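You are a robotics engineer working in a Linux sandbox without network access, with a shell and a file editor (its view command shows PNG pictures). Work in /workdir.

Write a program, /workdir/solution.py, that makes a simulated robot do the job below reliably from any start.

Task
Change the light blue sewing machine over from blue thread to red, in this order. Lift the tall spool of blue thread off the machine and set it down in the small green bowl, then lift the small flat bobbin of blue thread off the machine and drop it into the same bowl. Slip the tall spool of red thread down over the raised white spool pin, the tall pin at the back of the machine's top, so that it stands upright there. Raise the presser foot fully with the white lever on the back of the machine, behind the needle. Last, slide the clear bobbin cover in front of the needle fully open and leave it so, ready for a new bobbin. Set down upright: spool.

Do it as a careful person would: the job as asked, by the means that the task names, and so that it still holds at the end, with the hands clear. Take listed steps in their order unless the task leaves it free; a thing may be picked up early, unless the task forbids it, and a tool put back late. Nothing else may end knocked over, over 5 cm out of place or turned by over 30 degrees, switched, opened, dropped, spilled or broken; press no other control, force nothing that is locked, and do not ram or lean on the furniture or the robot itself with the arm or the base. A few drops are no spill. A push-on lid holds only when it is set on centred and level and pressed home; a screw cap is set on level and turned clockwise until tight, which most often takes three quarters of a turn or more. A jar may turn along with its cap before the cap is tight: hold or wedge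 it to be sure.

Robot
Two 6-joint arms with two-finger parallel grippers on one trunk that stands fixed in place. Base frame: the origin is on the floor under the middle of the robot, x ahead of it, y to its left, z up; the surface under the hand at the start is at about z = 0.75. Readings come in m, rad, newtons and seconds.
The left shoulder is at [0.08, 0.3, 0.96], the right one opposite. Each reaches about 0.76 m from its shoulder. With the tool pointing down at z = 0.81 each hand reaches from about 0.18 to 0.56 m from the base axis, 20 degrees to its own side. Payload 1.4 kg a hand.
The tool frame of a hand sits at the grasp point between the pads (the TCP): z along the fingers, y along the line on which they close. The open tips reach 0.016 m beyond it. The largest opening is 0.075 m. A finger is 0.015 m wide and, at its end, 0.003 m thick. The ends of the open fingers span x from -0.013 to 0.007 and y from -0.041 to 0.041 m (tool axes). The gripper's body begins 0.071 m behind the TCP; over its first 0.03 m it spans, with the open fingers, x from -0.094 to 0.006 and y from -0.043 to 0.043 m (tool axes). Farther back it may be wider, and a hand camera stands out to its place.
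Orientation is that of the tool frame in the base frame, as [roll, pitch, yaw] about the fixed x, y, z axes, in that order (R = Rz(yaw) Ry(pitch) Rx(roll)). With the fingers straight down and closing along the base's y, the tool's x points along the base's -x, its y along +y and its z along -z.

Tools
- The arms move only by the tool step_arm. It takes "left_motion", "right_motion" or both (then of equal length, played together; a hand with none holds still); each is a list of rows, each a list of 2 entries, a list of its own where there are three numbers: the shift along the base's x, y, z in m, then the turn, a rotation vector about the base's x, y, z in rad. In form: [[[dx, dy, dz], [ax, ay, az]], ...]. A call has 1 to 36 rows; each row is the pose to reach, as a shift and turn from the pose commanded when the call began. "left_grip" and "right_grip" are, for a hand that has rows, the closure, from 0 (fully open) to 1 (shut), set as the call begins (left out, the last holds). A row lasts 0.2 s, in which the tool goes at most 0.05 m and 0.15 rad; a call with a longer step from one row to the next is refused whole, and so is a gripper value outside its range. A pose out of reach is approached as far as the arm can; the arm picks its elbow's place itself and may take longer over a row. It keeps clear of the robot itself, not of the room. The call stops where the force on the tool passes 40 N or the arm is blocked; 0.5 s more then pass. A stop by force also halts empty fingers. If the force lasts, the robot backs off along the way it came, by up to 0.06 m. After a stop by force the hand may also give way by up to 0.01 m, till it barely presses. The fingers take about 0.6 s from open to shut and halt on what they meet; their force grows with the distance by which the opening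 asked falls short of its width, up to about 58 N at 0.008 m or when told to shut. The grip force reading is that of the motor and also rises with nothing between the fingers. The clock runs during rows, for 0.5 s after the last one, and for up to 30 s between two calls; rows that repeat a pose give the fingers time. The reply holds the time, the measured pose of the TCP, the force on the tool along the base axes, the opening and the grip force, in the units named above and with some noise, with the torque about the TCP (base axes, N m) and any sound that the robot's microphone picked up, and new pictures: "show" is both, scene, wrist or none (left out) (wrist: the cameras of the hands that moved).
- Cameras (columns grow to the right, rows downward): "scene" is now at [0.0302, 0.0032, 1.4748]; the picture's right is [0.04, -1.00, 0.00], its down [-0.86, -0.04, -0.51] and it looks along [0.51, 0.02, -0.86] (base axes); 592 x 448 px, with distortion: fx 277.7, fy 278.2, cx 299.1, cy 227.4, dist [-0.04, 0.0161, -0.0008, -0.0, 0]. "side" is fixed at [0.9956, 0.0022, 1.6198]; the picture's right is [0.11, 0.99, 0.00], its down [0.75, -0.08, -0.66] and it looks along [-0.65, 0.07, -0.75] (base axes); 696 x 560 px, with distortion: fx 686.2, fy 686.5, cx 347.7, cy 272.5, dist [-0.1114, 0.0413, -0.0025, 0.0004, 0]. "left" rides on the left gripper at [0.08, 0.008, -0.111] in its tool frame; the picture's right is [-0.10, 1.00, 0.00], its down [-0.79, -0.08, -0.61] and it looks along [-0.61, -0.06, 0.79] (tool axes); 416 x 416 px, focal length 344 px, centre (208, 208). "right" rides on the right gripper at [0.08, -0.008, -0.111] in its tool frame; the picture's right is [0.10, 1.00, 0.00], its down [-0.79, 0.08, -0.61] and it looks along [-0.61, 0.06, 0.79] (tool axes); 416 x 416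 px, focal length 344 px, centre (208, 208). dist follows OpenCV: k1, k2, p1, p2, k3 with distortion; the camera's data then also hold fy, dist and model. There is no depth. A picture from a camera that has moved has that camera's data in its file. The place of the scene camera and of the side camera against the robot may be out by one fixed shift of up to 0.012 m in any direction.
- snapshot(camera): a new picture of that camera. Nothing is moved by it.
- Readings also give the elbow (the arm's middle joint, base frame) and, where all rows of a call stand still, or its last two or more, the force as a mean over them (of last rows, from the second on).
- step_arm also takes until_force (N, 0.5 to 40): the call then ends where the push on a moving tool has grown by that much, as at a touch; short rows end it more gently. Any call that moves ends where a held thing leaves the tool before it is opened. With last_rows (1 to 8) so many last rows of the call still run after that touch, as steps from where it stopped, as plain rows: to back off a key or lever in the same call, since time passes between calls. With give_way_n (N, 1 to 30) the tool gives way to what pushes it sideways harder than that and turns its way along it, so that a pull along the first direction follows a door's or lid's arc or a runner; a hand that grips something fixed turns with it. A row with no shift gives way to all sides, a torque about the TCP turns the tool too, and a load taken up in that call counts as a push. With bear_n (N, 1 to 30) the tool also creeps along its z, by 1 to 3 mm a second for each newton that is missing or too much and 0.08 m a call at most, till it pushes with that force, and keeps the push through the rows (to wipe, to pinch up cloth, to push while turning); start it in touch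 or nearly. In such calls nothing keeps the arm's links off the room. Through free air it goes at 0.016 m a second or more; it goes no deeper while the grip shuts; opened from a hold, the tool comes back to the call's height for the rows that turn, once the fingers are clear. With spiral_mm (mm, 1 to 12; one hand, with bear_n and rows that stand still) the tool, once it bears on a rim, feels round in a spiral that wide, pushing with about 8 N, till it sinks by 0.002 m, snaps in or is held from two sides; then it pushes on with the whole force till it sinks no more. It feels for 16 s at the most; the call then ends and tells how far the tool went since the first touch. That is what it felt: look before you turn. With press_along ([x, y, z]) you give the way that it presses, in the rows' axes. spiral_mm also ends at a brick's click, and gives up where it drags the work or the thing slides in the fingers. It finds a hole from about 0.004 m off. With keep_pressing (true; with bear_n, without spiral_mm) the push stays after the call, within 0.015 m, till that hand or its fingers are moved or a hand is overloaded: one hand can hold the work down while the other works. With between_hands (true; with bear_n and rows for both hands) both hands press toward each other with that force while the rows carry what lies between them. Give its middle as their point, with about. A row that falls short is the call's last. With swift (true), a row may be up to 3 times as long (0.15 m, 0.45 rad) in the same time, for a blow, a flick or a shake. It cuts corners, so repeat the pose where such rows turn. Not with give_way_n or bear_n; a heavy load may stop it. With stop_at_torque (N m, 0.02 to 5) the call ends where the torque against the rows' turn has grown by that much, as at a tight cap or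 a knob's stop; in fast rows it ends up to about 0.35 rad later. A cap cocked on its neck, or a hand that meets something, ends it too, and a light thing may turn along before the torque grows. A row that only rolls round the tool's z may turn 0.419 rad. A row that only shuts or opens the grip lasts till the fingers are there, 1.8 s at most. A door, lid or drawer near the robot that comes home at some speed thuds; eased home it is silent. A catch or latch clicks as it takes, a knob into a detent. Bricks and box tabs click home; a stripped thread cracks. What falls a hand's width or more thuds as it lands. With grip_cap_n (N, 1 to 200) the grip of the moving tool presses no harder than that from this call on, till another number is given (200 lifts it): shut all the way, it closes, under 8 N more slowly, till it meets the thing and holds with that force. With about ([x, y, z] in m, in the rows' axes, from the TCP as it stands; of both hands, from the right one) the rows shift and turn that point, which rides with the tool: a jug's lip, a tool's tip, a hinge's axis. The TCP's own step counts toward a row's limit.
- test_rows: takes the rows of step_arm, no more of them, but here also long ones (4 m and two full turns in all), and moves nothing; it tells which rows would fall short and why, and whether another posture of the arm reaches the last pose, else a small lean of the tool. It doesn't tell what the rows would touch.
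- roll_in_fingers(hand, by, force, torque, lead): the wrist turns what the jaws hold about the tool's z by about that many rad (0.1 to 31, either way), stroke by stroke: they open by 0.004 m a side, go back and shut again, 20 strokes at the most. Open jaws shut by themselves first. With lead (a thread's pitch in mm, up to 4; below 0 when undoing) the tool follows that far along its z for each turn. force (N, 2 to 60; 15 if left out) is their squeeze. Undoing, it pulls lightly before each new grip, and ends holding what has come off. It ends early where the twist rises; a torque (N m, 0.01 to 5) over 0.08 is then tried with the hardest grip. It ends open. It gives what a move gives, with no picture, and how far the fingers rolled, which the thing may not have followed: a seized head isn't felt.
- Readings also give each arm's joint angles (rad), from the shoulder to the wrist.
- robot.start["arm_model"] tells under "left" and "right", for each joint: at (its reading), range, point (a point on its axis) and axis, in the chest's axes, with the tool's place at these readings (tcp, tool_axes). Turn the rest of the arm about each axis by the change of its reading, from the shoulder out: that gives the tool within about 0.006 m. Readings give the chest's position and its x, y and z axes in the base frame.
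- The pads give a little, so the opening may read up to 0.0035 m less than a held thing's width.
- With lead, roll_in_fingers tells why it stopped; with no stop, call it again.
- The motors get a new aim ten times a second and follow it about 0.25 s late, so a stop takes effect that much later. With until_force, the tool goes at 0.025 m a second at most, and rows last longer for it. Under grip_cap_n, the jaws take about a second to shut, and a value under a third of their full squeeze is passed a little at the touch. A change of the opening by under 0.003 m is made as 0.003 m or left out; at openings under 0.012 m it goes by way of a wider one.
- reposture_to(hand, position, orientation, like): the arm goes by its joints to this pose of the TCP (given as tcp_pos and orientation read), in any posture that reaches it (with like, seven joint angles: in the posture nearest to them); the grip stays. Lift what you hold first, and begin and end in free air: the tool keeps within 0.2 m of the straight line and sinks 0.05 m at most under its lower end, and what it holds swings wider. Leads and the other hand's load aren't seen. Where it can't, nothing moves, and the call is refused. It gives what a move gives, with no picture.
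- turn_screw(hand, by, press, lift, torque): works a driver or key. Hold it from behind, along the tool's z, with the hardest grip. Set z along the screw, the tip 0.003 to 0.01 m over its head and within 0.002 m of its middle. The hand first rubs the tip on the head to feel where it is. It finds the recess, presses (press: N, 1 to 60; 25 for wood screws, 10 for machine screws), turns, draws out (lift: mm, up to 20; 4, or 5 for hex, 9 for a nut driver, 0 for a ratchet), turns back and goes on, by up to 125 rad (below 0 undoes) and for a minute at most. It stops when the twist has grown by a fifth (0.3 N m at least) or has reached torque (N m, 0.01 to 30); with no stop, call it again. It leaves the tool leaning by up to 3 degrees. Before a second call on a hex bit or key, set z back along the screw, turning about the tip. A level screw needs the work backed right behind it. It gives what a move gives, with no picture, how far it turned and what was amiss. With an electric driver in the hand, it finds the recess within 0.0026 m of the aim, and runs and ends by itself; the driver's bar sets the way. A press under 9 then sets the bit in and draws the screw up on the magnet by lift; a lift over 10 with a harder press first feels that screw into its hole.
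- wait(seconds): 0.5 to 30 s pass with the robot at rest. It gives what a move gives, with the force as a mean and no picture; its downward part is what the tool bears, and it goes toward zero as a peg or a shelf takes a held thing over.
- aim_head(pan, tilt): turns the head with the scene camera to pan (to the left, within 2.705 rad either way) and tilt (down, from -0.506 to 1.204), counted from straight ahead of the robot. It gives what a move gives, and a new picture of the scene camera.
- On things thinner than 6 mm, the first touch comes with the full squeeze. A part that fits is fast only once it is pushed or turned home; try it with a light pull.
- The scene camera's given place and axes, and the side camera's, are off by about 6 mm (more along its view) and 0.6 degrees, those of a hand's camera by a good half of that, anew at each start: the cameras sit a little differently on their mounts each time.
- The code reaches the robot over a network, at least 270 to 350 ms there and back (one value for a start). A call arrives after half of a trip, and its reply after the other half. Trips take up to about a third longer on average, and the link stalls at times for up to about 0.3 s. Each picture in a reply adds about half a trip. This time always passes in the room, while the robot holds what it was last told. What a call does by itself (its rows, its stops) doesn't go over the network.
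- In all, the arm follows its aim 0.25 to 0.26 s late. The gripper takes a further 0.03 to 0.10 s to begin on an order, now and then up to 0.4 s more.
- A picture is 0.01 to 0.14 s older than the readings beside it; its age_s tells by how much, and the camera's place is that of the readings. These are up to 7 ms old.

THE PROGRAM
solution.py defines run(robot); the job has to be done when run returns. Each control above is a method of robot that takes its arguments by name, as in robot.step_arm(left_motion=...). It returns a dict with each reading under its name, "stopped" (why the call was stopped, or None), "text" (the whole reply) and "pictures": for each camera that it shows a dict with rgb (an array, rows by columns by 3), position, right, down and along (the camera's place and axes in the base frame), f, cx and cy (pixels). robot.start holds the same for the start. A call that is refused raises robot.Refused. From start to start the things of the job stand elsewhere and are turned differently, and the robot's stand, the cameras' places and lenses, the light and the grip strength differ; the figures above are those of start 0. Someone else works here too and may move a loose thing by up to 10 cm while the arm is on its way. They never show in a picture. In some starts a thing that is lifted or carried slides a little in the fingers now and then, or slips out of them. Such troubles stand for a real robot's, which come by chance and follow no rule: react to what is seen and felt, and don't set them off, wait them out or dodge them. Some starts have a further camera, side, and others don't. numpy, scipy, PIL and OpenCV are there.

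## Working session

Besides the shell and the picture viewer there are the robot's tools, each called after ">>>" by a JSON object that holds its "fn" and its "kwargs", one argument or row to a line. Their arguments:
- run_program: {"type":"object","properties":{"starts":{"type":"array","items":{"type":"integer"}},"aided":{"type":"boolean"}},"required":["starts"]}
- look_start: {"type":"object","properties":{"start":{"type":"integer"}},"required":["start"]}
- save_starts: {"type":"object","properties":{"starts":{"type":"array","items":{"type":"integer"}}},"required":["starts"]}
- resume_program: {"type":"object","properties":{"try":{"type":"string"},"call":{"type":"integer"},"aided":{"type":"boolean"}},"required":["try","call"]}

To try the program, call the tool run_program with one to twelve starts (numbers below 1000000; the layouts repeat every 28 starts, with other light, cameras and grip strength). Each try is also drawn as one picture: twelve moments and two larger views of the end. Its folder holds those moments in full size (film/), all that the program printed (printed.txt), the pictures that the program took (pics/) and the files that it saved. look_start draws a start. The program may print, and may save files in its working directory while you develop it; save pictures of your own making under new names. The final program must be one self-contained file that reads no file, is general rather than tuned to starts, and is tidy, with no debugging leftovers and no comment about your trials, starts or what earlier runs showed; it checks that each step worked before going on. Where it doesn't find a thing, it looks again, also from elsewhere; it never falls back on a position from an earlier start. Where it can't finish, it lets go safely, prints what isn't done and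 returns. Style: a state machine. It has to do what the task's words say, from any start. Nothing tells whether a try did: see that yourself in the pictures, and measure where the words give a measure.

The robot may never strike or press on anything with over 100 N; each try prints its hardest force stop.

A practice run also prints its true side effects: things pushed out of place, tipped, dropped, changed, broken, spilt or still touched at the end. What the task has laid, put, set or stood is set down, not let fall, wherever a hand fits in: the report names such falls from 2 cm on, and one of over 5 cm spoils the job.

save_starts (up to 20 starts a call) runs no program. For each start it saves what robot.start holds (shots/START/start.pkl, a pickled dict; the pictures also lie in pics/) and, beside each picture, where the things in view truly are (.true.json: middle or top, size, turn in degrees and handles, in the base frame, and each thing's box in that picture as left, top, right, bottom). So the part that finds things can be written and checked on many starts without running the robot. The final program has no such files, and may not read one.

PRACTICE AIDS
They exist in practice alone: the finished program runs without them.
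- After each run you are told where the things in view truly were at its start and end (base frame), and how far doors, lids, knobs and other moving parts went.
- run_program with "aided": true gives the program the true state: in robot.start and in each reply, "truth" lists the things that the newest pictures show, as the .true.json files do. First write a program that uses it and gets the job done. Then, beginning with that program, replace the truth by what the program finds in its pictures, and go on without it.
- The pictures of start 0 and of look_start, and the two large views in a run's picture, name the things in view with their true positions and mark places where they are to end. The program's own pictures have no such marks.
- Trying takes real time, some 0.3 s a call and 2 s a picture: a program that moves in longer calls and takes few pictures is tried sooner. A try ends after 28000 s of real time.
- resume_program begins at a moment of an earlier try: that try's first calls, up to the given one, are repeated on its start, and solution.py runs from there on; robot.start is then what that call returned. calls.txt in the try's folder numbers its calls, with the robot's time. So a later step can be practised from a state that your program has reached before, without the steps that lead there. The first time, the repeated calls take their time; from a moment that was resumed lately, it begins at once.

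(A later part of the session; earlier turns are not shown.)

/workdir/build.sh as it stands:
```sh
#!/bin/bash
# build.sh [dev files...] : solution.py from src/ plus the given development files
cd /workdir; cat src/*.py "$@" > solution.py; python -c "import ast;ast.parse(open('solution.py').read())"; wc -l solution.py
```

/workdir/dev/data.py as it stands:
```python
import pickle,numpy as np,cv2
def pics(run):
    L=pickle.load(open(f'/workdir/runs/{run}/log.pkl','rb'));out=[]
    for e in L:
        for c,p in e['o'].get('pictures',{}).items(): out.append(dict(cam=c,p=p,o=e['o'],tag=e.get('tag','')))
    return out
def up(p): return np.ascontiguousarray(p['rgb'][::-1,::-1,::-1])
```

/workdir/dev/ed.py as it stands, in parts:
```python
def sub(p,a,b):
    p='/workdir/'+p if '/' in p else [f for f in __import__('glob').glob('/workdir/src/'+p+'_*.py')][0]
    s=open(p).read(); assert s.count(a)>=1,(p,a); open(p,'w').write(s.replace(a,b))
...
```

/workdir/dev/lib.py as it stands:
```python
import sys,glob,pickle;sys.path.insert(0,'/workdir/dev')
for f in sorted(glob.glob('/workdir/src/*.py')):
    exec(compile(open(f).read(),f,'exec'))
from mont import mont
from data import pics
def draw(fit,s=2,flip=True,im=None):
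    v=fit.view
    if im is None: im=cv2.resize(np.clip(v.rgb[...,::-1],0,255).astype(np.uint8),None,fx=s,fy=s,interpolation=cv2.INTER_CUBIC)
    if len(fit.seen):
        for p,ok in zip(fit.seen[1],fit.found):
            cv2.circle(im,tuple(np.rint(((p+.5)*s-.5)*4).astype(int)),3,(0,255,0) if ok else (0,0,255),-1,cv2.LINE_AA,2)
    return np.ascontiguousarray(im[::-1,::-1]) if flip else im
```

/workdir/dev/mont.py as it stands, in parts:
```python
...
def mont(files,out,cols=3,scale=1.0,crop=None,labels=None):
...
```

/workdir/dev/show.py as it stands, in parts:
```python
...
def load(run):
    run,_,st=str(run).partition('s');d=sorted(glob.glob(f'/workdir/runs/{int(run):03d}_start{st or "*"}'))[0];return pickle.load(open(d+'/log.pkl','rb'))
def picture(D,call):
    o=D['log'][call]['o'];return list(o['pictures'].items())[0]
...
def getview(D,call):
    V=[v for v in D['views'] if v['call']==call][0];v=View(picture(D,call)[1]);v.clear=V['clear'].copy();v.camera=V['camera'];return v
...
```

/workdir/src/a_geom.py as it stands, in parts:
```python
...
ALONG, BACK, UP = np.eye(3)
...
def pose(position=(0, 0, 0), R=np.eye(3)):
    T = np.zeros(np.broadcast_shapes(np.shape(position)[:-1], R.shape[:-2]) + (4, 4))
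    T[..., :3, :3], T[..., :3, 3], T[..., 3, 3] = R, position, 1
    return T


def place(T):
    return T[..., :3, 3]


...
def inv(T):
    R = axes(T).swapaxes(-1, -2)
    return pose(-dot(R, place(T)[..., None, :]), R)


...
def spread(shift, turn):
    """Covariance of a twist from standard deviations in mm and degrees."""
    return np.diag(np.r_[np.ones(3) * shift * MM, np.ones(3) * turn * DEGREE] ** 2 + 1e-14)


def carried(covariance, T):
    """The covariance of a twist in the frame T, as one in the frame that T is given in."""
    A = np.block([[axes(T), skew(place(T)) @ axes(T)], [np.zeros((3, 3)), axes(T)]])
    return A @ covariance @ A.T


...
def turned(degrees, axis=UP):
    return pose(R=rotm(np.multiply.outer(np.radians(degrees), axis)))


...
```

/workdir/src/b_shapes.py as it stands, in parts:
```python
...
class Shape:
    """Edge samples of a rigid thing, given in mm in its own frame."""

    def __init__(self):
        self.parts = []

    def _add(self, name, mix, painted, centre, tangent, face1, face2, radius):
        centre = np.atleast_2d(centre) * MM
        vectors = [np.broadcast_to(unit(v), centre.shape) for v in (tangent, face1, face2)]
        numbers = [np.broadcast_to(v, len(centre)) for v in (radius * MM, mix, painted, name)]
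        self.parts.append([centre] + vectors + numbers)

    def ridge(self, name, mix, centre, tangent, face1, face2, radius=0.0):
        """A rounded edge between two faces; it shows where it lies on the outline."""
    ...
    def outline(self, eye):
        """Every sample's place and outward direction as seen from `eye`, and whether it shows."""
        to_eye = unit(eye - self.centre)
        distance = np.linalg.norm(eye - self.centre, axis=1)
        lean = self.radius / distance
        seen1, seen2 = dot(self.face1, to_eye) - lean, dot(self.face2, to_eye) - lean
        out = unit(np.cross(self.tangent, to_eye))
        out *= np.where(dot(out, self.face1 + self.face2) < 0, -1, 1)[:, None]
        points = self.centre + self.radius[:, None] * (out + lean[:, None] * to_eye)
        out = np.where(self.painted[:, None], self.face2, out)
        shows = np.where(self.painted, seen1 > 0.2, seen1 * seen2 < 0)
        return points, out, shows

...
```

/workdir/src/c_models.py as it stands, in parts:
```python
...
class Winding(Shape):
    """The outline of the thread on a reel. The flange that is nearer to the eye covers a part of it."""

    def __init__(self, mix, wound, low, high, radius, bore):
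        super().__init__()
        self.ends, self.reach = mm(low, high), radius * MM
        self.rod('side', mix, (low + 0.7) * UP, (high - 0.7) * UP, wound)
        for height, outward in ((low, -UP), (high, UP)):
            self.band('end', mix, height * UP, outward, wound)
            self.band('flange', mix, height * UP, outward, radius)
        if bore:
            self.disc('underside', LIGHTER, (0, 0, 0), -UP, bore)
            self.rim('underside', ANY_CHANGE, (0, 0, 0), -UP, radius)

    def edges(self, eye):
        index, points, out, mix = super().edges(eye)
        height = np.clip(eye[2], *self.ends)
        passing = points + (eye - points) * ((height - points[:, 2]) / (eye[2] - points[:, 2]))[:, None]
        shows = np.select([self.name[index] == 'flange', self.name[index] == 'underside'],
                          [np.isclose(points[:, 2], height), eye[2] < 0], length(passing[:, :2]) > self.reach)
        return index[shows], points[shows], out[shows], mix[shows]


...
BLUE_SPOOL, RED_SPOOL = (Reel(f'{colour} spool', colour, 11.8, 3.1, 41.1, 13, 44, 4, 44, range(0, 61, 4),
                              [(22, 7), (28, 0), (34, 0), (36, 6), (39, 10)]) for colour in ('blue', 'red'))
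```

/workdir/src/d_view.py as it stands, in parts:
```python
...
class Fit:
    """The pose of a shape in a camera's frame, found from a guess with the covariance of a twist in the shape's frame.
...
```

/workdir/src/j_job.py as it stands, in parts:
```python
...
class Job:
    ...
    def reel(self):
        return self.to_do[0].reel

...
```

```bash
cd /workdir; cat dev/hook.py dev/x7.py dev/show.py dev/fake.py dev/ed.py; ls dev; ls runs | tail -20
```

```text
# ================= development only =================
import pickle, time, traceback
np.set_printoptions(linewidth=200, suppress=True, precision=1)
SC = np.r_[[1e3] * 3, [57.3] * 3]
LOG = []; FITS = []; VIEWS = []; JOB = []; T0 = time.time()
def N(): return '#%d' % (len(LOG) - 1)
def hp(T): return '%s h%.0f p%.0f' % (place(T) * 1e3, heading_of(T[:3, 2] - .5 * T[:3, 0]), -np.degrees(np.arcsin(T[2, 2])))
class Logged:
    def __init__(s, r): s._r = r; s.start = r.start; s.Refused = r.Refused; LOG.append(dict(name='start', kw={}, o=r.start))
    def __getattr__(s, n):
        def call(**kw):
            o = getattr(s._r, n)(**kw); LOG.append(dict(name=n, kw=kw, o=o))
            if o.get('stopped'): print(' ', N(), 'stopped:', o['stopped'])
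            for l in o.get('text', '').split('\n'):
                if l.startswith('heard'): print(' ', N(), l)
            return o
        return call
_fit_init = Fit.__init__
_refine = Fit._refine
def _ref(s, reach):
    index, _, pixels, normals, mix, by_twist = s._samples(3.0)
    keep = s.view.is_clear(pixels + 2 * normals) & s.view.is_clear(pixels - 2 * normals)
    s.pixels = pixels[keep]; _refine(s, reach)
Fit._refine = _ref
def _fit(s, *a, **k):
    _fit_init(s, *a, **k)
    FITS.append(dict(call=len(LOG) - 1, names=sorted(set(map(str, s.shape.name))), guess=s.guess, pose=s.pose, info=s.information, count=s.count, share=s.share,
                     pixels=s.pixels, found=s.found, camera=s.view.camera, cov=s.covariance, size=s.view.width))
Fit.__init__ = _fit
def last(): return '%d %.2f' % (FITS[-1]['count'], FITS[-1]['share'])
def wrap(owner, name, after=None, before=None):
    old = owner[name] if isinstance(owner, dict) else getattr(owner, name)
    def new(*a, **k):
        b = before(*a, **k) if before else None
        r = old(*a, **k)
        if after: after(r, b, *a, **k)
        return r
    owner.__setitem__(name, new) if isinstance(owner, dict) else setattr(owner, name, new)
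def _corr(g, before, s, view):
    print(' ', N(), s.side[0], 'look', last(), 'ok' if g else 'BAD', 'moved', difference(s.tool, before) * SC, 'at', hp(s.tool))
    VIEWS.append(dict(call=len(LOG) - 1, side=s.side, camera=view.camera, tool=s.tool, q=s.q, good=g, fit=len(FITS) - 1, clear=view.clear.copy(), gap=s.gap, mount=s.camera,
                      held=s.held, errors=s.calibration.errors))
wrap(Arm, 'correct', _corr, lambda s, v: s.tool)
wrap(Arm, 'calibrate', lambda r, b, s: print('  offsets', s.side, np.degrees(s.calibration.errors[:6])))
wrap(Arm, 'glide', lambda r, b, s, T, *a, **k: print(' ', N(), 'glide miss', difference(s.tool, T) * SC, 'q3 %.2f' % s.q[2]))
wrap(Arm, 'set_gap', lambda r, b, s, *a, **k: print(' ', N(), 'gap %.1f' % (s.gap * 1e3)))
wrap(globals(), 'recognise', lambda r, b, v, thing, foot, d: print('    recognise', thing.name, last(), None if r is None else place(r) * 1e3, 'guess', place(foot) * 1e3, 'lying' * int(is_lying(foot))))
wrap(Job, 'feel_hold', lambda r, b, s, v: print('    hold', r, last(), pose_twist(inv(b) @ s.arm.held) * SC), lambda s, v: s.arm.held)
def _off(r, b, s):
    print('    => offset', r * 1e3, 'miss', (r + r[2] * s.arm.dip_way(place(s.arm.held))[0])[:2] * 1e3, 'kin', (place(s.arm.tool @ s.arm.held) - PIN_TIP) * 1e3, 'lean %.1f' % s.lean(),
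          'fits', ['%d %.2f' % (f['count'], f['share']) for f in FITS[-3:]], [np.round((place(f['camera'] @ f['pose']) - place(PIN)) * 1e3, 1).tolist() for f in FITS[-2:]], truths('spool pin'))
wrap(Job, 'offset_from_pin', _off)
wrap(globals(), 'blue_in_bowl', lambda r, *a: print('    blue in bowl %.0f' % (r * 1e6)))
wrap(globals(), 'opening', lambda r, *a: print('    opening', r, truths()))
def truths(*names):
    o = LOG[-1]['o']
    if not JOB or JOB[0].base is None: return []
    return [(t['name'], t.get('now')) for t in o.get('truth', []) if 'centre' in t and t['name'] in (names or ('presser foot lever', 'bobbin cover'))]
for _s in State:
    if _s is not State.END: wrap(Job, _s.name.lower(), None, lambda s, n=_s.name: (JOB.append(s), print('==', n, N(), 't=%.0f' % (time.time() - T0)) if n != 'NEXT_STEP' else None))
STRICT = 3
def _strict(s):
    global STRICT
    STRICT -= 1
    if STRICT < 0: raise SystemError('dev stop')
wrap(Job, 'recover', None, _strict)
_run = run
def run(robot):
    import sys; out, sys.stdout = sys.stdout, open('out.txt', 'w')
    try: _run(Logged(robot))
    except SystemError: print('DEV STOP')
    except Exception: traceback.print_exc(file=sys.stdout)
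    finally: pickle.dump(dict(log=LOG, fits=FITS, views=VIEWS, base=JOB[0].base if JOB else None), open('log.pkl', 'wb')); sys.stdout.close(); sys.stdout = out; print(''.join(l for l in open('out.txt') if l[0] not in ' =' and l[:4] != 'Done')[-700:])


# experiment: slip the blue spool on the pin again and again
STEPS = (STEPS[0],) + (Step('pin', State.FIND, BLUE_SPOOL, State.SLIP_ON_PIN),) * 6
RNG = np.random.default_rng(1)
Job.destinations = lambda s: PIN @ SPINS
Job.detours = lambda s: (np.full((1, 2, 80), np.inf), np.full(1, np.inf))
def _find(s):
    s.note(BLUE_SPOOL, PIN); s.use(s.arms[0])
    BLUE_SPOOL.insecurity = RNG.random(80) * 1.5 + (BLUE_SPOOL.grips[:, 2, 3] < .03) * 3
    s.arms[1].rate = lambda tools, gaps, ignore=(), margin=.003, a=s.arms[1]: Arm.rate(a, tools, gaps, ignore, margin) + (1e3 if tools.ndim > 4 else 0)
    return State.GRASP
Job.find = _find
_slip = Job.slip_on_pin
def _slip2(s):
    _slip(s); s.arm.picture(); print('RESULT', truths('spool pin'), [t['centre'] for t in LOG[-1]['o']['truth'] if t['name'] == 'thread spool'][:1]); return s.step_done()
Job.slip_on_pin = _slip2
def _sunk(r, b, s, T):
    F = s.tool @ s.held; s.picture()
    print('   sink', (place(F) - place(T)) * 1e3, 'z %.0f' % (F[2, 3] * 1e3 - 236), 'lean', F[:2, 2] * 57.3, truths('spool pin'))
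wrap(Arm, 'sink', _sunk)
from lib import *
import os
def load(run):
    run,_,st=str(run).partition('s');d=sorted(glob.glob(f'/workdir/runs/{int(run):03d}_start{st or "*"}'))[0];return pickle.load(open(d+'/log.pkl','rb'))
def picture(D,call):
    o=D['log'][call]['o'];return list(o['pictures'].items())[0]
def overlay(D,call,s=1.5,fits=True):
    c,p=picture(D,call);im=cv2.resize(p['rgb'][...,::-1],None,fx=s,fy=s,interpolation=cv2.INTER_CUBIC)
    for f in D['fits'] if fits else ():
        if f['call']==call and f['size']==p['rgb'].shape[1]:
            for px,ok in zip(f['pixels'],f['found']): cv2.circle(im,tuple(np.rint(((px+.5)*s-.5)*4).astype(int)),3,(0,255,0) if ok else (0,0,255),-1,cv2.LINE_AA,2)
    return np.ascontiguousarray(im[::-1,::-1]) if c in('left','right') else im
if __name__=='__main__':
    D=load(sys.argv[1]);calls=[i for i,e in enumerate(D['log']) if i and e['o'].get('pictures')]
    a=sys.argv[2] if len(sys.argv)>2 else ':'
    if ':' in a:
        lo,hi=a.split(':');calls=[c for c in calls if int(lo or 0)<=c<=int(hi or 1e9)]
    else: calls=list(map(int,a.split(',')))
    s=float(sys.argv[3]) if len(sys.argv)>3 else 1
    print(calls)
    mont([overlay(D,c,s*(416/picture(D,c)[1]['rgb'].shape[1]),len(sys.argv)<5) for c in calls],'/tmp/m.png',max(1,min(len(calls),int(1700/416/s))),1,labels=calls)
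def crop(D,call,pt,half,out=400,fits=False):
    V=[v for v in D['views'] if v['call']==call][0];c,p=picture(D,call);v=View(p)
    u=v.project(apply(inv(V['camera']),pt));d=length(apply(inv(V['camera']),pt));h=half*MM/d*344
    A=np.array([[-2*h/out,0,u[0]+h],[0,-2*h/out,u[1]+h]])
    im=cv2.warpAffine(p['rgb'][...,::-1].copy(),A,(out,out),flags=cv2.INTER_CUBIC|cv2.WARP_INVERSE_MAP)
    for f in D['fits'] if fits else ():
        if f['call']==call:
            for px,ok in zip(f['pixels'],f['found']): cv2.circle(im,tuple(np.rint((u+h-px)*out/2/h*4).astype(int)),4,(0,255,0) if ok else (0,0,255),-1,cv2.LINE_AA,2)
    return im
def getview(D,call):
    V=[v for v in D['views'] if v['call']==call][0];v=View(picture(D,call)[1]);v.clear=V['clear'].copy();v.camera=V['camera'];return v
def ortho(D,call,origin,ex,ey,w,h,s=6,grid_=10):
    "picture rectified onto a plane (mm); origin is the lower left corner"
    v=getview(D,call);a,b=np.meshgrid(np.arange(w*s)/s,h-np.arange(h*s)/s)
    P=(np.array(origin)+a[...,None]*np.array(ex)+b[...,None]*np.array(ey))*MM
    u=v.project(apply(inv(v.camera),P.reshape(-1,3))).reshape(h*s,w*s,2).astype(np.float32)
    im=cv2.remap(v.rgb[...,::-1].astype(np.uint8),u,None,cv2.INTER_CUBIC)
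    for k in range(0,w,grid_):
        for l in range(0,h,grid_): cv2.circle(im,(k*s,(h-l)*s),1,(0,0,255),-1)
        cv2.putText(im,str(int(np.dot(origin,ex)+k)),(k*s,h*s-3),0,.35,(0,255,255))
    for l in range(0,h,grid_): cv2.putText(im,str(int(np.dot(origin,ey)+l)),(0,(h-l)*s),0,.35,(0,255,255))
    return im
from lay import *
import time
np.set_printoptions(linewidth=200, suppress=True, precision=1)
class FakeRobot:
    Refused=KeyError
    def __init__(s,st): s.start=st
def fake_job(s,j4=(0,0)):
    st=start(s);T=truth(s);job=Job(FakeRobot(st));job.base=inv(T['M']);job.room=Room(job.base)
    for a,b,o in ((*job.arms,j4[0]),(*job.arms[::-1],j4[1])):
        a.move_in(job.room,job.base,b);a.calibration.errors[3]=np.radians(o);a.q=a.parked
    job.note(BLUE_SPOOL,PIN);job.note(BOBBIN,WINDER);job.note(BOWL,pose(T['bowl']*[1,1,0]));job.note(RED_SPOOL,pose(T['red']*[1,1,0]))
    job.to_do.pop(0)
    return job
def hp(tool): return 'h%.0f p%.0f'%(heading_of(-tool[:3,0]*.5+tool[:3,2]),-np.degrees(np.arcsin(tool[2,2])))
def plan(job):
    t=time.time();reel=job.reel;foot=job.places[reel]
    takes=[ways(arm,reel,alike(reel,foot),reel.grips) for arm in job.arms]
    take=np.array([w.cost for w in takes])+reel.insecurity
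    cost=job.costs(job.destinations(),take);direct=cost.min();tag='direct'
    if cost.min()>7:
        stand,onward=job.detours();via=take+stand+onward[:,None,None]
        if via.min()<direct: tag='via%d'%via.min((1,2)).argmin()
        cost=np.minimum(cost,via.min(0))
    side,grip=np.unravel_index(cost.argmin(),cost.shape)
    return '%s %s %.1f(%.1f) %s g%d %.0fs'%('LR'[side],tag,cost.min(),direct,hp(takes[side].tool[grip]),grip%5,time.time()-t)
if __name__=='__main__':
  for s in map(int,sys.argv[1].split(',')):
    for j4 in map(float,sys.argv[2].split(',')):
        job=fake_job(s,(j4,j4));out=[plan(job)]
        job.note(BLUE_SPOOL,shifted(job.places[BOWL],BOWL_FLOOR*UP));job.to_do.pop(0);out.append(plan(job))
        del job.room.solids[BOBBIN.name];job.to_do.pop(0);out.append(plan(job))
        print(s,j4,' | '.join(out),flush=True)
def sub(p,a,b):
    p='/workdir/'+p if '/' in p else [f for f in __import__('glob').glob('/workdir/src/'+p+'_*.py')][0]
    s=open(p).read(); assert s.count(a)>=1,(p,a); open(p,'w').write(s.replace(a,b))
def cut(p,a,b,new):
    p='/workdir/'+p if '/' in p else [f for f in __import__('glob').glob('/workdir/src/'+p+'_*.py')][0]
    s=open(p).read(); i=s.index(a); j=s.index(b,i+1) if b else len(s); open(p,'w').write(s[:i]+new+s[j:])
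P1.pkl
P2.pkl
ba.py
ba38.pkl
ba38b.pkl
ba38c.pkl
bl.py
data.py
e1.py
e2.py
e3.py
ed.py
em.py
errfit.py
errfit2.py
explib.py
fake.py
fitfinger.py
fitfinger2.py
fitmach.py
fr.py
fr2.py
gauge.py
hook.py
joint.py
kin.py
lagdata.py
lay.py
lib.py
ls.py
machine_param.py
mont.py
poses38.pkl
rect.py
show.py
x0.py
x1.py
x2.py
x3.py
x4.py
x5.py
x6.py
x7.py
022_start38
022_start4
023_start1
023_start21
023_start26
023_start38
023_start4
023_start7
024_start12
024_start14
024_start17
024_start19
024_start20
024_start3
024_start7
024_start9
025_start19
025_start21
025_start3
025_start9
```

```bash
cd /workdir; grep -n "" runs/025_start21/out.txt | tail -32 | cut -c1-220; echo; grep -n "" runs/025_start19/out.txt | tail -40 | cut -c1-220
```

```text
322:  #315 r look 129 0.87 ok moved [ 0. -0. -0.  0.  0.  0.] at [-65.1 -94.9 302.6] h53 p29
323:    hold True 93 0.91 [-0.7  0.  -0.1  0.  -0.2  0. ]
324:    => offset [-1.2 -0.  14.2] miss [ 0.4 -1.1] kin [-1.7  0.3 13.8] lean 0.2 fits ['45 0.98', '6 0.32', '34 0.85'] [[0.1, 0.1, 0.0], [-0.1, 0.0, -0.7]] [('spool pin', 0.0227)]
325:  #317 l look 0 0.00 BAD moved [0. 0. 0. 0. 0. 0.] at [ -2.    2.4 333.3] h-30 p9
326:  #318 r look 128 0.85 ok moved [ 0. -0. -0. -0.  0.  0.] at [-65.1 -94.9 302.7] h53 p29
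327:    hold True 95 0.92 [-0.1 -0.  -0.   0.   0.   0. ]
328:    => offset [ 0.2  0.6 11.7] miss [ 1.5 -0.3] kin [-0.5  1.1 11.3] lean 0.3 fits ['45 0.98', '11 0.42', '34 0.85'] [[0.5, 0.7, 0.0], [-0.0, 0.0, -0.7]] [('spool pin', 0.0227)]
329:  #320 l look 0 0.00 BAD moved [0. 0. 0. 0. 0. 0.] at [ -2.8   1.2 334.8] h-30 p9
330:  #321 r look 130 0.87 ok moved [ 0. -0.  0.  0.  0.  0.] at [-65.  -94.9 302.6] h53 p29
331:    hold True 95 0.92 [ 1.7 -0.1  0.3 -0.1  0.4 -0. ]
332:    => offset [-0.3  0.1 13.4] miss [ 1.2 -0.9] kin [ 0.2 -0.9 13.2] lean 0.7 fits ['44 1.00', '12 0.55', '33 0.82'] [[-0.3, -0.4, 0.0], [0.1, -0.1, -0.8]] [('spool pin', 0.0227)]
333:  #323 l look 0 0.00 BAD moved [0. 0. 0. 0. 0. 0.] at [ -4.1   3.7 332.4] h-30 p9
334:  #324 r look 126 0.86 ok moved [ 0. -0.  0.  0.  0.  0.] at [-65.  -94.9 302.7] h53 p29
335:    hold True 92 0.90 [-1.   0.1 -0.2  0.1 -0.3 -0. ]
336:    => offset [-2.3  1.5 10.5] miss [-1.2  0.7] kin [-1.8  2.2 10.6] lean 0.2 fits ['48 1.00', '17 0.63', '34 0.85'] [[0.6, 0.7, 0.0], [0.1, -0.1, -0.7]] [('spool pin', 0.0227)]
337:  #326 l look 0 0.00 BAD moved [0. 0. 0. 0. 0. 0.] at [ -5.    2.1 340.9] h-30 p9
338:  #327 r look 125 0.86 ok moved [ 0. -0.  0.  0.  0.  0.] at [-65.  -94.9 302.8] h53 p29
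339:    hold True 86 0.83 [ 0.  0.  0. -0. -0.  0.]
340:    => offset [-2.6  0.5 19. ] miss [-0.3 -1. ] kin [-2.6  0.5 19.1] lean 0.2 fits ['44 0.96', '6 0.38', '35 0.92'] [[-0.5, -0.7, 0.0], [0.1, -0.1, -0.7]] [('spool pin', 0.0227)]
341:  #330 l look 0 0.00 BAD moved [0. 0. 0. 0. 0. 0.] at [ -1.8  -0.1 317.5] h-30 p10
342:  #331 r look 123 0.86 ok moved [ 0. -0. -0.  0.  0.  0.] at [-65.1 -94.9 303. ] h53 p29
343:    hold True 89 0.87 [-0.3  0.  -0.1  0.  -0.1  0. ]
344:    => offset [-0.  -0.9 -4.8] miss [-0.5 -0.7] kin [-0.7 -0.9 -4.4] lean 1.7 fits ['33 1.00', '32 0.54', '33 0.85'] [[-0.3, -0.2, 1.3], [0.1, -0.1, -0.5]] [('spool pin', 0.0227)]
345:   sink [-1.2 -0.1 -4.3] z 30 lean [ 0.1 -0.2] [('spool pin', 0.0228)]
346:   sink [-1.2 -0.  -2.1] z 19 lean [ 0.1 -0.1] [('spool pin', 0.0228)]
347:   sink [-1.1  0.   0.2] z 12 lean [-0.  -0.1] [('spool pin', 0.0228)]
348:   sink [-0.7 -0.3  1.2] z 10 lean [-0.3  0.1] [('spool pin', 0.0228)]
349:  #340 gap 43.5
350:  #341 glide miss [ 0.5 -0.   1.  -0.  -0.1 -0. ] q3 1.40
351:RESULT [('spool pin', 0.0228)] [[0.649, -0.083, 1.008]]
352:Done: pin.
353:== CLEAR_HANDS #342 t=875

269:  #281 r look 164 0.91 ok moved [-0.  0. -0.  0. -0. -0.] at [-69.  -92.  288.6] h53 p22
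270:    hold True 88 0.85 [ 0.8 -0.   0.1 -0.   0.3  0. ]
271:    => offset [ 0.1  1.  13.9] miss [1.6 0.2] kin [-0.4 -0.  13.2] lean 0.2 fits ['45 1.00', '24 0.96', '37 0.93'] [[-0.0, -1.0, -1.8], [0.1, -0.2, 0.8]] [('spool pin', 0.032)]
272:  #283 l look 0 0.00 BAD moved [0. 0. 0. 0. 0. 0.] at [ -7.2   2.7 336.2] h-20 p9
273:  #284 r look 159 0.90 ok moved [-0.  0. -0.  0.  0. -0.] at [-68.8 -91.9 289.2] h53 p22
274:    hold True 59 0.61 [ 0.8 -0.   1.1 -0.  -4.3 -0. ]
275:    => offset [-1.5  1.6 14.7] miss [0.2 0.8] kin [-1.7  0.2 14.7] lean 4.2 fits ['46 0.98', '18 0.78', '36 0.86'] [[-0.3, -1.3, -1.3], [0.2, -0.2, 0.0]] [('spool pin', 0.032)]
276:  #286 l look 0 0.00 BAD moved [0. 0. 0. 0. 0. 0.] at [ -6.    2.6 334.1] h-20 p14
277:  #287 r look 160 0.92 ok moved [ 0.  0. -0.  0.  0. -0.] at [-68.8 -91.9 289.5] h53 p22
278:    hold True 98 0.88 [-2.3  0.  -3.5  0.   4.3  0. ]
279:    => offset [-6.1  2.2  9.8] miss [-5.   1.7] kin [-5.4  2.2  8.9] lean 4.4 fits ['45 0.94', '25 0.86', '33 0.82'] [[0.3, 0.2, -1.6], [0.1, -0.1, 0.0]] [('spool pin', 0.032)]
280:  #289 l look 0 0.00 BAD moved [0. 0. 0. 0. 0. 0.] at [ -3.6   0.9 338.1] h-20 p10
281:  #290 r look 158 0.92 ok moved [-0.  0. -0.  0.  0. -0.] at [-68.6 -91.8 289.8] h53 p22
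282:    hold True 98 0.89 [-0.4  0.  -0.1  0.  -0.1  0. ]
283:    => offset [-0.8 -0.7 13.1] miss [ 0.6 -1.4] kin [-0.6 -0.7 12.9] lean 0.2 fits ['47 0.96', '16 0.73', '34 0.85'] [[0.2, 0.0, 0.0], [0.1, -0.1, 0.0]] [('spool pin', 0.032)]
284:  #292 l look 0 0.00 BAD moved [0. 0. 0. 0. 0. 0.] at [ -4.4   1.4 345.7] h-20 p9
285:  #293 r look 153 0.92 ok moved [ 0.  0.  0.  0.  0. -0.] at [-68.6 -91.8 289.9] h53 p22
286:    hold True 75 0.72 [ 2.9  0.   1.3  0.  -3.6 -0. ]
287:    => offset [ 0.1  0.9 21.5] miss [ 2.8 -0.4] kin [ 1.9 -1.2 22. ] lean 4.0 fits ['41 0.85', '9 0.64', '33 0.79'] [[-0.4, -1.0, -0.0], [0.0, -0.0, -0.0]] [('spool pin', 0.032)]
288:  #295 l look 0 0.00 BAD moved [0. 0. 0. 0. 0. 0.] at [ -5.3   1.6 337.3] h-20 p13
289:  #296 r look 160 0.94 ok moved [ 0.  0. -0.  0.  0. -0.] at [-68.6 -91.9 290.2] h53 p22
290:    hold True 72 0.69 [-1.3 -0.1 -0.1 -0.1 -0.1 -0. ]
291:    => offset [-4.6  0.5 13.4] miss [-3.1 -0.2] kin [-3.1  0.3 13. ] lean 0.2 fits ['50 0.96', '19 0.90', '30 0.75'] [[0.4, 0.3, -1.6], [0.1, -0.1, -0.0]] [('spool pin', 0.032)]
292:  #298 l look 0 0.00 BAD moved [0. 0. 0. 0. 0. 0.] at [ -3.1   1.6 338.8] h-20 p13
293:  #299 r look 156 0.92 ok moved [ 0.  0. -0.  0.  0. -0.] at [-68.6 -91.8 290.4] h53 p22
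294:    hold True 67 0.64 [-0.6  0.  -0.   0.  -0.2 -0. ]
295:    => offset [-1.8  1.1 14.2] miss [-0.2  0.3] kin [-1.3  0.5 14.5] lean 0.4 fits ['47 1.00', '12 0.55', '31 0.78'] [[-0.0, -0.3, 0.0], [-0.1, 0.0, 0.0]] [('spool pin', 0.032)]
296:  #301 l look 12 1.00 BAD moved [0. 0. 0. 0. 0. 0.] at [  0.1  -0.  318.7] h-20 p14
297:  #302 r look 155 0.93 ok moved [ 0. -0. -0.  0.  0. -0.] at [-68.6 -91.8 290.6] h53 p22
298:    hold True 77 0.73 [-2.1 -0.   0.4  0.1 -3.2 -0. ]
299:    => offset [ 1.4 -0.7 -5. ] miss [ 1.  -0.5] kin [-1.   0.  -5.2] lean 2.2 fits ['27 0.56', '40 0.67', '33 0.79'] [[0.3, -0.4, -0.9], [-0.1, 0.1, -0.1]] [('spool pin', 0.032)]
300:   sink [ 0.5 -0.   1.9] z 35 lean [-0.7 -0.2] [('spool pin', 0.032)]
301:   sink [-0.1  0.2 -6.8] z 20 lean [ 0.4 -0.7] [('spool pin', 0.0276)]
302:   sink [-0.1  0.2  2.4] z 15 lean [-0.6 -0.3] [('spool pin', 0.0249)]
303:   sink [-0.1  0.2 -3.1] z 5 lean [-0.3 -0.3] [('spool pin', 0.0152)]
304:  #311 gap 44.4
305:  #312 glide miss [-0.   1.  -3.9  0.4  0.6  0. ] q3 1.17
306:RESULT [('spool pin', 0.0152)] [[0.699, 0.017, 1.008]]
307:Done: pin.
308:== CLEAR_HANDS #313 t=775
```

```bash
cd /workdir; grep -n "=> offset\|==\|RESULT\|sink" runs/025_start21/out.txt | tail -28 | sed 's/fits.*\]\] //' | cut -c1-200; echo; sed -n 245,268p runs/025_start19/out.txt | cut -c1-200
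```

```text
262:   sink [-0.2  0.1  1.6] z 25 lean [-0.1  0.2] [('spool pin', 0.032)]
263:   sink [-0.3 -0.3  1.2] z 18 lean [-0.1  0.2] [('spool pin', 0.032)]
264:   sink [-0.1 -0.1 -1.1] z 9 lean [ 0.3 -0.1] [('spool pin', 0.032)]
267:RESULT [('spool pin', 0.032)] [[0.649, -0.083, 1.008]]
269:== GRASP #270 t=704
281:== CARRY #280 t=723
284:== SLIP_ON_PIN #281 t=725
288:    => offset [-3.3  1.7  9.2] miss [-2.4  1.1] kin [-1.3  0.4  9.2] lean 0.4 [('spool pin', 0.032)]
292:    => offset [-1.6  1.3 21.9] miss [ 1.  -0.4] kin [-0.4  0.9 22.1] lean 4.2 [('spool pin', 0.032)]
296:    => offset [-3.1  2.8 18.3] miss [-1.   1.4] kin [-3.2  2.9 18.3] lean 3.9 [('spool pin', 0.032)]
300:    => offset [ 0.4 -1.2  2.7] miss [ 0.7 -1.4] kin [-0.4 -1.3  3.3] lean 1.0 [('spool pin', 0.0227)]
304:    => offset [-0.7  0.4 19.9] miss [ 1.7 -1.1] kin [ 0.2 -0.2 20.3] lean 0.5 [('spool pin', 0.0227)]
308:    => offset [ 0.2  3.  18.1] miss [2.3 1.7] kin [ 1.3  2.2 18.2] lean 0.6 [('spool pin', 0.0227)]
312:    => offset [-1.6  2.6 14.4] miss [0.  1.5] kin [-0.3  1.6 14.4] lean 0.1 [('spool pin', 0.0227)]
316:    => offset [-2.8  0.9 13.2] miss [-1.3 -0. ] kin [-1.7  0.1 13. ] lean 0.2 [('spool pin', 0.0227)]
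320:    => offset [-2.2 -1.3 12.7] miss [-0.8 -2.2] kin [-2.2 -1.3 12.5] lean 0.3 [('spool pin', 0.0227)]
324:    => offset [-1.2 -0.  14.2] miss [ 0.4 -1.1] kin [-1.7  0.3 13.8] lean 0.2 [('spool pin', 0.0227)]
328:    => offset [ 0.2  0.6 11.7] miss [ 1.5 -0.3] kin [-0.5  1.1 11.3] lean 0.3 [('spool pin', 0.0227)]
332:    => offset [-0.3  0.1 13.4] miss [ 1.2 -0.9] kin [ 0.2 -0.9 13.2] lean 0.7 [('spool pin', 0.0227)]
336:    => offset [-2.3  1.5 10.5] miss [-1.2  0.7] kin [-1.8  2.2 10.6] lean 0.2 [('spool pin', 0.0227)]
340:    => offset [-2.6  0.5 19. ] miss [-0.3 -1. ] kin [-2.6  0.5 19.1] lean 0.2 [('spool pin', 0.0227)]
344:    => offset [-0.  -0.9 -4.8] miss [-0.5 -0.7] kin [-0.7 -0.9 -4.4] lean 1.7 [('spool pin', 0.0227)]
345:   sink [-1.2 -0.1 -4.3] z 30 lean [ 0.1 -0.2] [('spool pin', 0.0228)]
346:   sink [-1.2 -0.  -2.1] z 19 lean [ 0.1 -0.1] [('spool pin', 0.0228)]
347:   sink [-1.1  0.   0.2] z 12 lean [-0.  -0.1] [('spool pin', 0.0228)]
348:   sink [-0.7 -0.3  1.2] z 10 lean [-0.3  0.1] [('spool pin', 0.0228)]
351:RESULT [('spool pin', 0.0228)] [[0.649, -0.083, 1.008]]
353:== CLEAR_HANDS #342 t=875

    recognise blue spool 56 0.95 [ -1.4  -0.1 235.9] guess [ -1.4   0.3 236.2] 
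  #255 gap 23.6
  #256 glide miss [-0.2  0.4  2.  -0.1 -0.3  0. ] q3 1.00
== CARRY #256 t=630
  #257 l look 0 0.00 BAD moved [0. 0. 0. 0. 0. 0.] at [ -7.    3.  337.5] h-20 p8
    hold True 92 0.88 [ 0.5  0.5 -0.6 -0.1 -1.1  0. ]
== SLIP_ON_PIN #257 t=633
  #263 l look 0 0.00 BAD moved [0. 0. 0. 0. 0. 0.] at [ -6.6   3.7 338.6] h-20 p9
  #264 r look 150 0.91 ok moved [-0.   0.1 -0.   0.   0.   0. ] at [-67.7 -90.6 290.6] h53 p22
    hold True 59 0.61 [-0.   0.   1.   0.  -4.4 -0. ]
    => offset [-0.6  1.7 17.6] miss [1.5 0.7] kin [-0.9  1.2 17.2] lean 4.6 fits ['40 0.87', '17 0.89', '34 0.83'] [[0.0, -0.5, -1.4], [0.9, -0.6, -0.1]] [('spool pin', 0.032)]
  #266 l look 0 0.00 BAD moved [0. 0. 0. 0. 0. 0.] at [ -6.5   3.  337.9] h-20 p13
  #267 r look 152 0.92 ok moved [-0.  0. -0.  0.  0.  0.] at [-67.7 -90.6 290.5] h53 p22
    hold True 74 0.77 [-0.6  0.   0.7  0.1 -3.3 -0. ]
    => offset [-3.3  0.5 16.8] miss [-1.3 -0.4] kin [-4.1  1.6 16.8] lean 3.6 fits ['26 0.59', '16 0.64', '33 0.80'] [[0.3, 0.5, 0.0], [0.7, -0.5, -0.0]] [('spool pin', 0.032)]
SLIP_ON_PIN: the place is out of the left arm's reach
== RECOVER #267 t=659
  #273 l look 99 0.82 ok moved [-0.9  0.7  0.8  0.1 -0.1  0. ] at [-396.2   -5.9  149.9] h-49 p58
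    recognise bowl 93 0.79 [-344.6  -74.     0.4] guess [-343.6  -71.9    0. ] 
== CARRY #273 t=680
  #274 l look 105 0.85 ok moved [-0.3  0.2 -0.   0.  -0.  -0. ] at [-396.4   -5.8  150. ] h-49 p58
    hold True 96 0.93 [-1.2  0.1 -1.7 -0.   7.3  0. ]
== SLIP_ON_PIN #274 t=682
  #280 l look 0 0.00 BAD moved [0. 0. 0. 0. 0. 0.] at [ -5.    2.1 335.8] h-20 p9
```

```bash
cd /workdir/dev; python show.py 25s19 283,286,292,295,301,302 1.2
```

```text
[283, 286, 292, 295, 301, 302]
```

View /tmp/m.png

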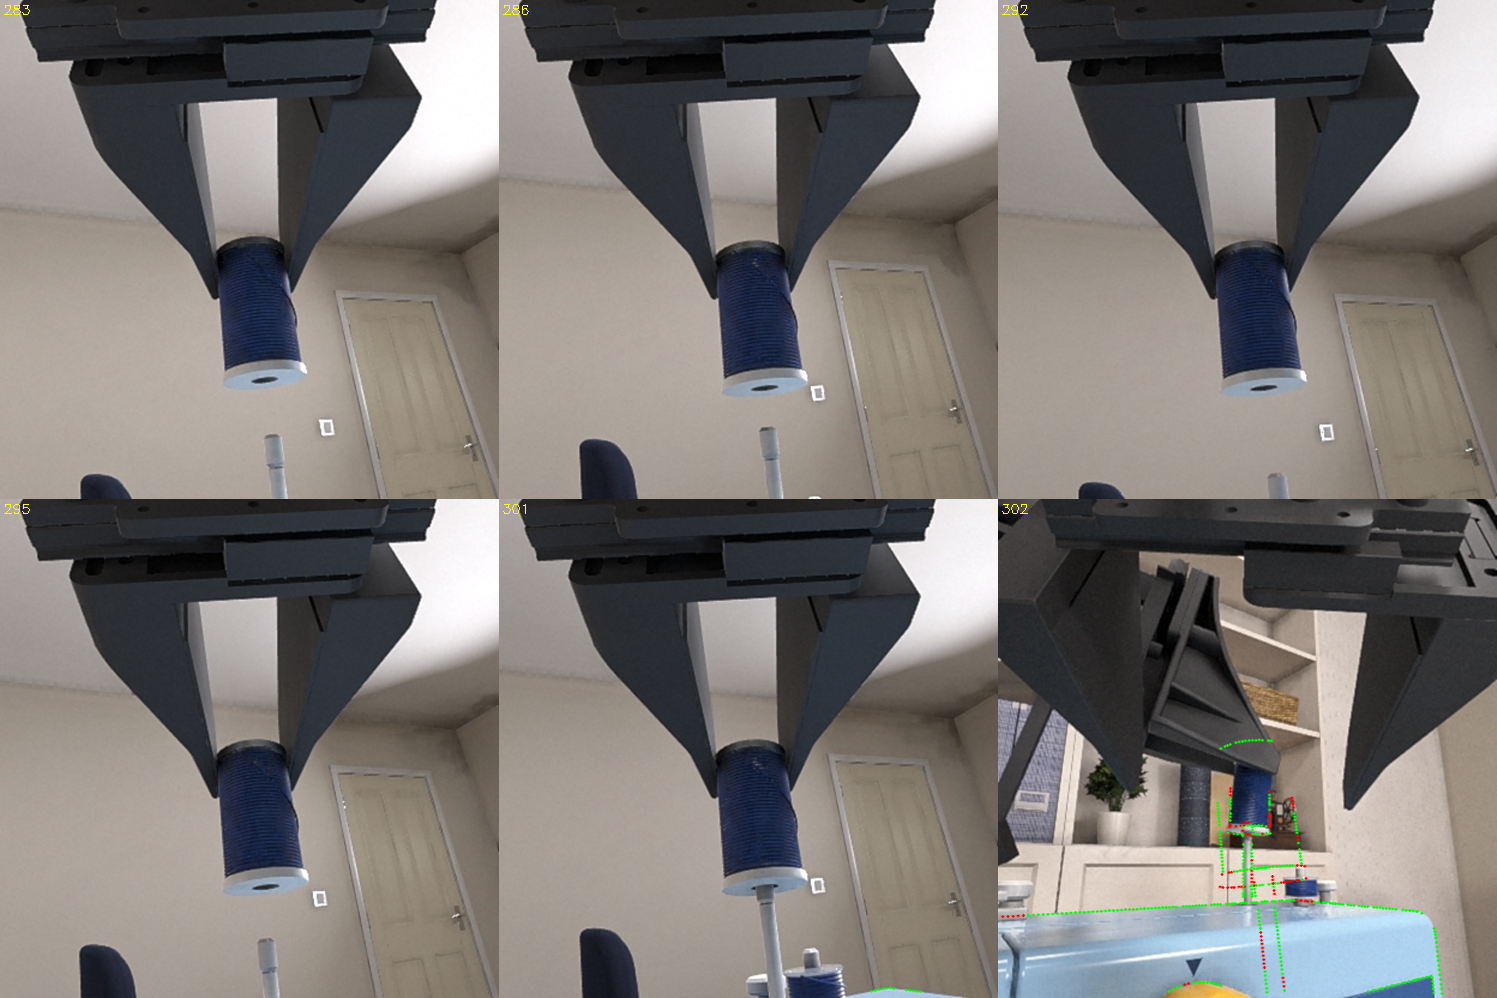

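```bash
cd /workdir/dev; cat > /tmp/t.py <<'E'
from show import *
D=load('25s19')
ims=[]
for c in (283,286,292,301):
    p=picture(D,c)[1]; s=4
    im=cv2.resize(p['rgb'][...,::-1],None,fx=s,fy=s,interpolation=cv2.INTER_CUBIC)
    for f in D['fits']:
        if f['call']==c+1 and 'side' in f['names'] and np.allclose(f['camera'],[v for v in D['views'] if v['call']==c][0]['camera']):
            for px,ok in zip(f['pixels'],f['found']): cv2.circle(im,tuple(np.rint(((px+.5)*s-.5)*4).astype(int)),6,(0,255,0) if ok else (0,0,255),-1,cv2.LINE_AA,2)
    ims.append(np.ascontiguousarray(im[::-1,::-1][180*s:345*s,165*s:270*s]))
mont(ims,'/tmp/m.png',4,1)
E
python < /tmp/t.py
```

```text
(no output)
```

View /tmp/m.png

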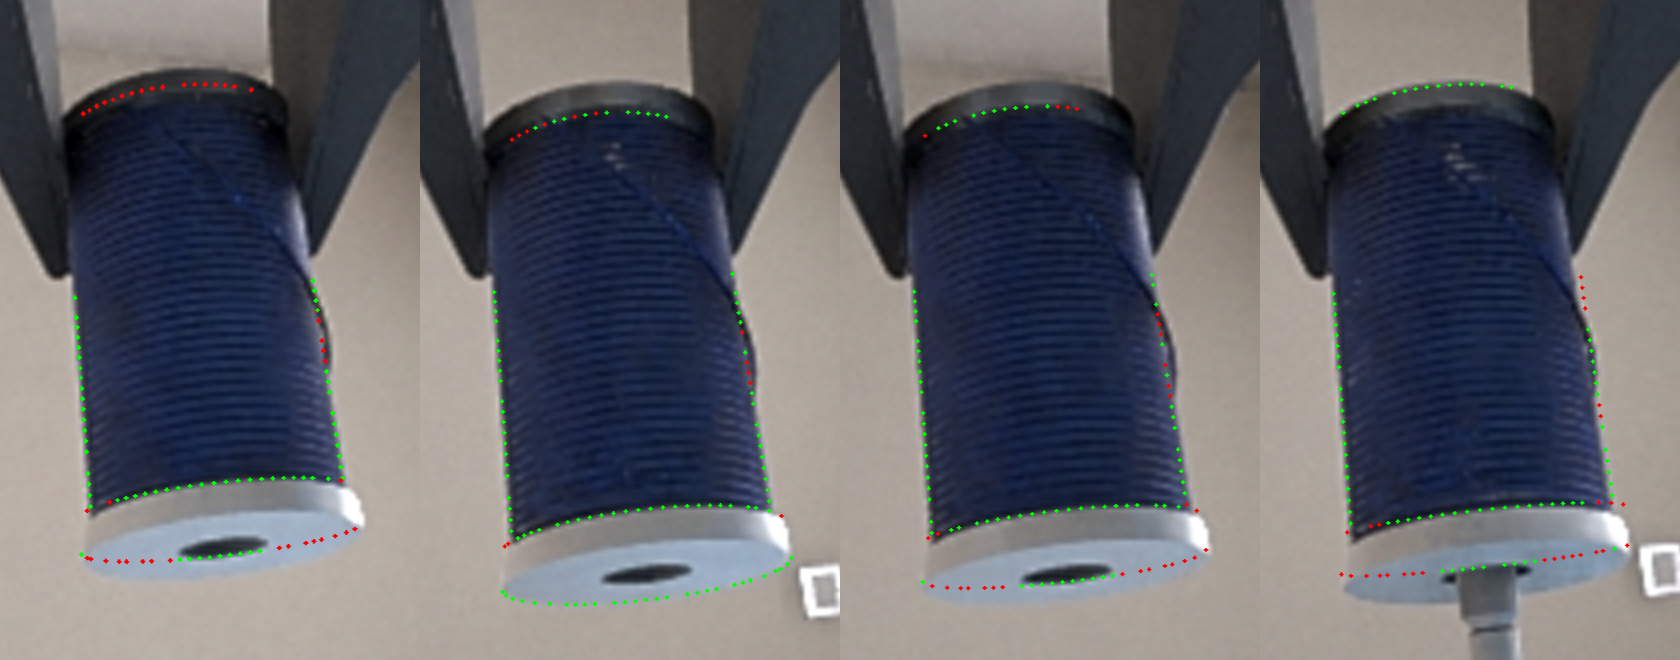

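```bash
cd /workdir/dev; cat lib.py | head -30; cat > /tmp/t.py <<'E'
from ed import *
sub('b','''    """Edge samples of a rigid thing, given in mm in its own frame."""

''','''    """Edge samples of a rigid thing, given in mm in its own frame."""

    GRAZING = 0.2                                    # a face that is turned to the eye by less than this shows nothing

''')
sub('b','seen1 > 0.2,','seen1 > self.GRAZING,')
sub('c','''covers a part of it."""

''','''covers a part of it."""

    GRAZING = 0.08

''')
E
python < /tmp/t.py; cd ..; ./build.sh; cd dev; cat > /tmp/t.py <<'E'
from show import *
import time
np.set_printoptions(linewidth=200, suppress=True, precision=1)
def hold(view,mount,held,reel,opts):
    axis = held[:3, 2]
    guess = pose(place(held) * [1, 0, 1]) @ turned(np.degrees(np.arctan2(axis[0], axis[2])), BACK)
    out=[]
    for shift, turn in opts:
        doubt = carried(spread([shift, 0.25, shift], [0.35, turn, 0.1]), pose(place(inv(guess))[2] * UP))
        fit = Fit(view, reel.shape, inv(mount) @ guess, doubt)
        H=mount@fit.pose
        out.append('%3d %.2f %s %5.1f'%(fit.count,fit.share,place(H)*1e3,np.degrees(np.arctan2(H[0,2],H[2,2]))))
    return ' | '.join(out)
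for run,lo in (('25s19',257),('25s21',281)):
    D=load(run)
    for V in D['views']:
        if V['side']=='left' and V['call']>=lo and V['call']<=lo+46:
            t=time.time()
            print(V['call'],hold(getview(D,V['call']),V['mount'],V['held'],BLUE_SPOOL,((2,4),(7,18))),'%.1fs'%(time.time()-t))
E
python < /tmp/t.py
```

```text
import sys,glob,pickle;sys.path.insert(0,'/workdir/dev')
for f in sorted(glob.glob('/workdir/src/*.py')):
    exec(compile(open(f).read(),f,'exec'))
from mont import mont
from data import pics
def draw(fit,s=2,flip=True,im=None):
    v=fit.view
    if im is None: im=cv2.resize(np.clip(v.rgb[...,::-1],0,255).astype(np.uint8),None,fx=s,fy=s,interpolation=cv2.INTER_CUBIC)
    if len(fit.seen):
        for p,ok in zip(fit.seen[1],fit.found):
            cv2.circle(im,tuple(np.rint(((p+.5)*s-.5)*4).astype(int)),3,(0,255,0) if ok else (0,0,255),-1,cv2.LINE_AA,2)
    return np.ascontiguousarray(im[::-1,::-1]) if flip else im
1889 solution.py
257 107 0.88 [38.7 -0.2 12.1] -99.1 | 103 0.87 [39.  -0.2 11.2] -99.6 0.3s
263 109 0.89 [38.8 -0.2 11.8] -99.1 | 110 0.90 [38.8 -0.2 11.7] -99.1 0.3s
266 107 0.90 [39.1 -0.1 10.8] -99.4 | 107 0.90 [39.1 -0.1 10.9] -99.4 0.3s
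273 109 0.92 [39.2 -0.1 10.5] -99.6 | 110 0.91 [39.2 -0.1 10.6] -99.5 0.3s
274 110 0.92 [39.2 -0.1 10.5] -99.6 | 111 0.92 [39.2 -0.1 10.6] -99.5 0.3s
280 101 0.86 [39.  -0.1 11. ] -99.4 | 105 0.88 [39.  -0.1 11.1] -99.4 0.3s
283 109 0.89 [38.6 -0.2 12.4] -98.9 |  99 0.84 [39.1 -0.1 11. ] -99.3 0.3s
286 118 0.91 [41.7 -0.1 10.3] -99.3 |  66 0.56 [40.8 -0.1 10.6] -103.2 0.3s
289 117 0.92 [41.9 -0.1  9.9] -99.5 |  69 0.58 [40.8 -0.1 10.7] -103.2 0.3s
292 112 0.89 [41.9 -0.1  9.8] -99.6 |  66 0.56 [40.8 -0.1 10.6] -103.2 0.3s
295 115 0.91 [41.9 -0.1  9.8] -99.5 |  67 0.57 [40.8 -0.1 10.7] -103.2 0.3s
298 114 0.90 [41.9 -0.1  9.7] -99.5 |  66 0.56 [40.8 -0.1 10.7] -103.2 0.3s
301 109 0.87 [42.  -0.1  9.5] -99.6 |  66 0.56 [40.8 -0.1 10.6] -103.3 0.3s
281 105 0.90 [35.9 -0.1 12. ] -99.3 |  69 0.73 [33.4 -0.1 14.3] -106.4 0.3s
287 105 0.89 [35.9 -0.1 11.8] -99.3 |  73 0.65 [35.5 -0.2 10.6] -103.6 0.3s
290 102 0.86 [35.9 -0.1 12. ] -99.3 |  79 0.72 [35.2 -0.1 11.5] -103.5 0.2s
293 108 0.90 [38.8  0.   7.9] -98.9 |  68 0.57 [37.7 -0.   8.7] -102.8 0.3s
296 109 0.91 [38.8  0.   7.9] -98.8 |  64 0.53 [37.7 -0.   8.7] -102.8 0.3s
299 111 0.91 [38.3 -0.1  9.3] -98.4 |  63 0.53 [37.6 -0.   8.9] -102.8 0.3s
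302 113 0.93 [38.2 -0.   9.7] -98.3 |  72 0.72 [37.2 -0.   7.9] -106.3 0.3s
305 110 0.92 [38.2 -0.   9.9] -98.3 |  73 0.61 [36.7  0.  11.4] -102.5 0.3s
308 110 0.92 [38.2 -0.   9.8] -98.4 |  65 0.55 [37.6 -0.   8.8] -102.8 0.3s
311 107 0.89 [38.7 -0.   8.3] -98.8 |  66 0.55 [37.6 -0.   8.9] -102.8 0.2s
314 108 0.90 [38.9  0.   7.8] -98.9 |  67 0.57 [37.7 -0.   8.8] -102.8 0.3s
317 110 0.91 [38.9  0.   7.8] -98.9 | 110 0.91 [38.9  0.   7.8] -98.9 0.2s
320 108 0.91 [38.5 -0.   8.9] -98.5 |  65 0.55 [37.7 -0.   8.7] -102.8 0.2s
323 107 0.90 [38.8  0.   8.2] -98.7 |  65 0.55 [37.7 -0.   8.8] -102.8 0.3s
326 108 0.90 [38.3 -0.   9.6] -98.4 |  64 0.54 [37.7 -0.   8.8] -102.8 0.3s
```

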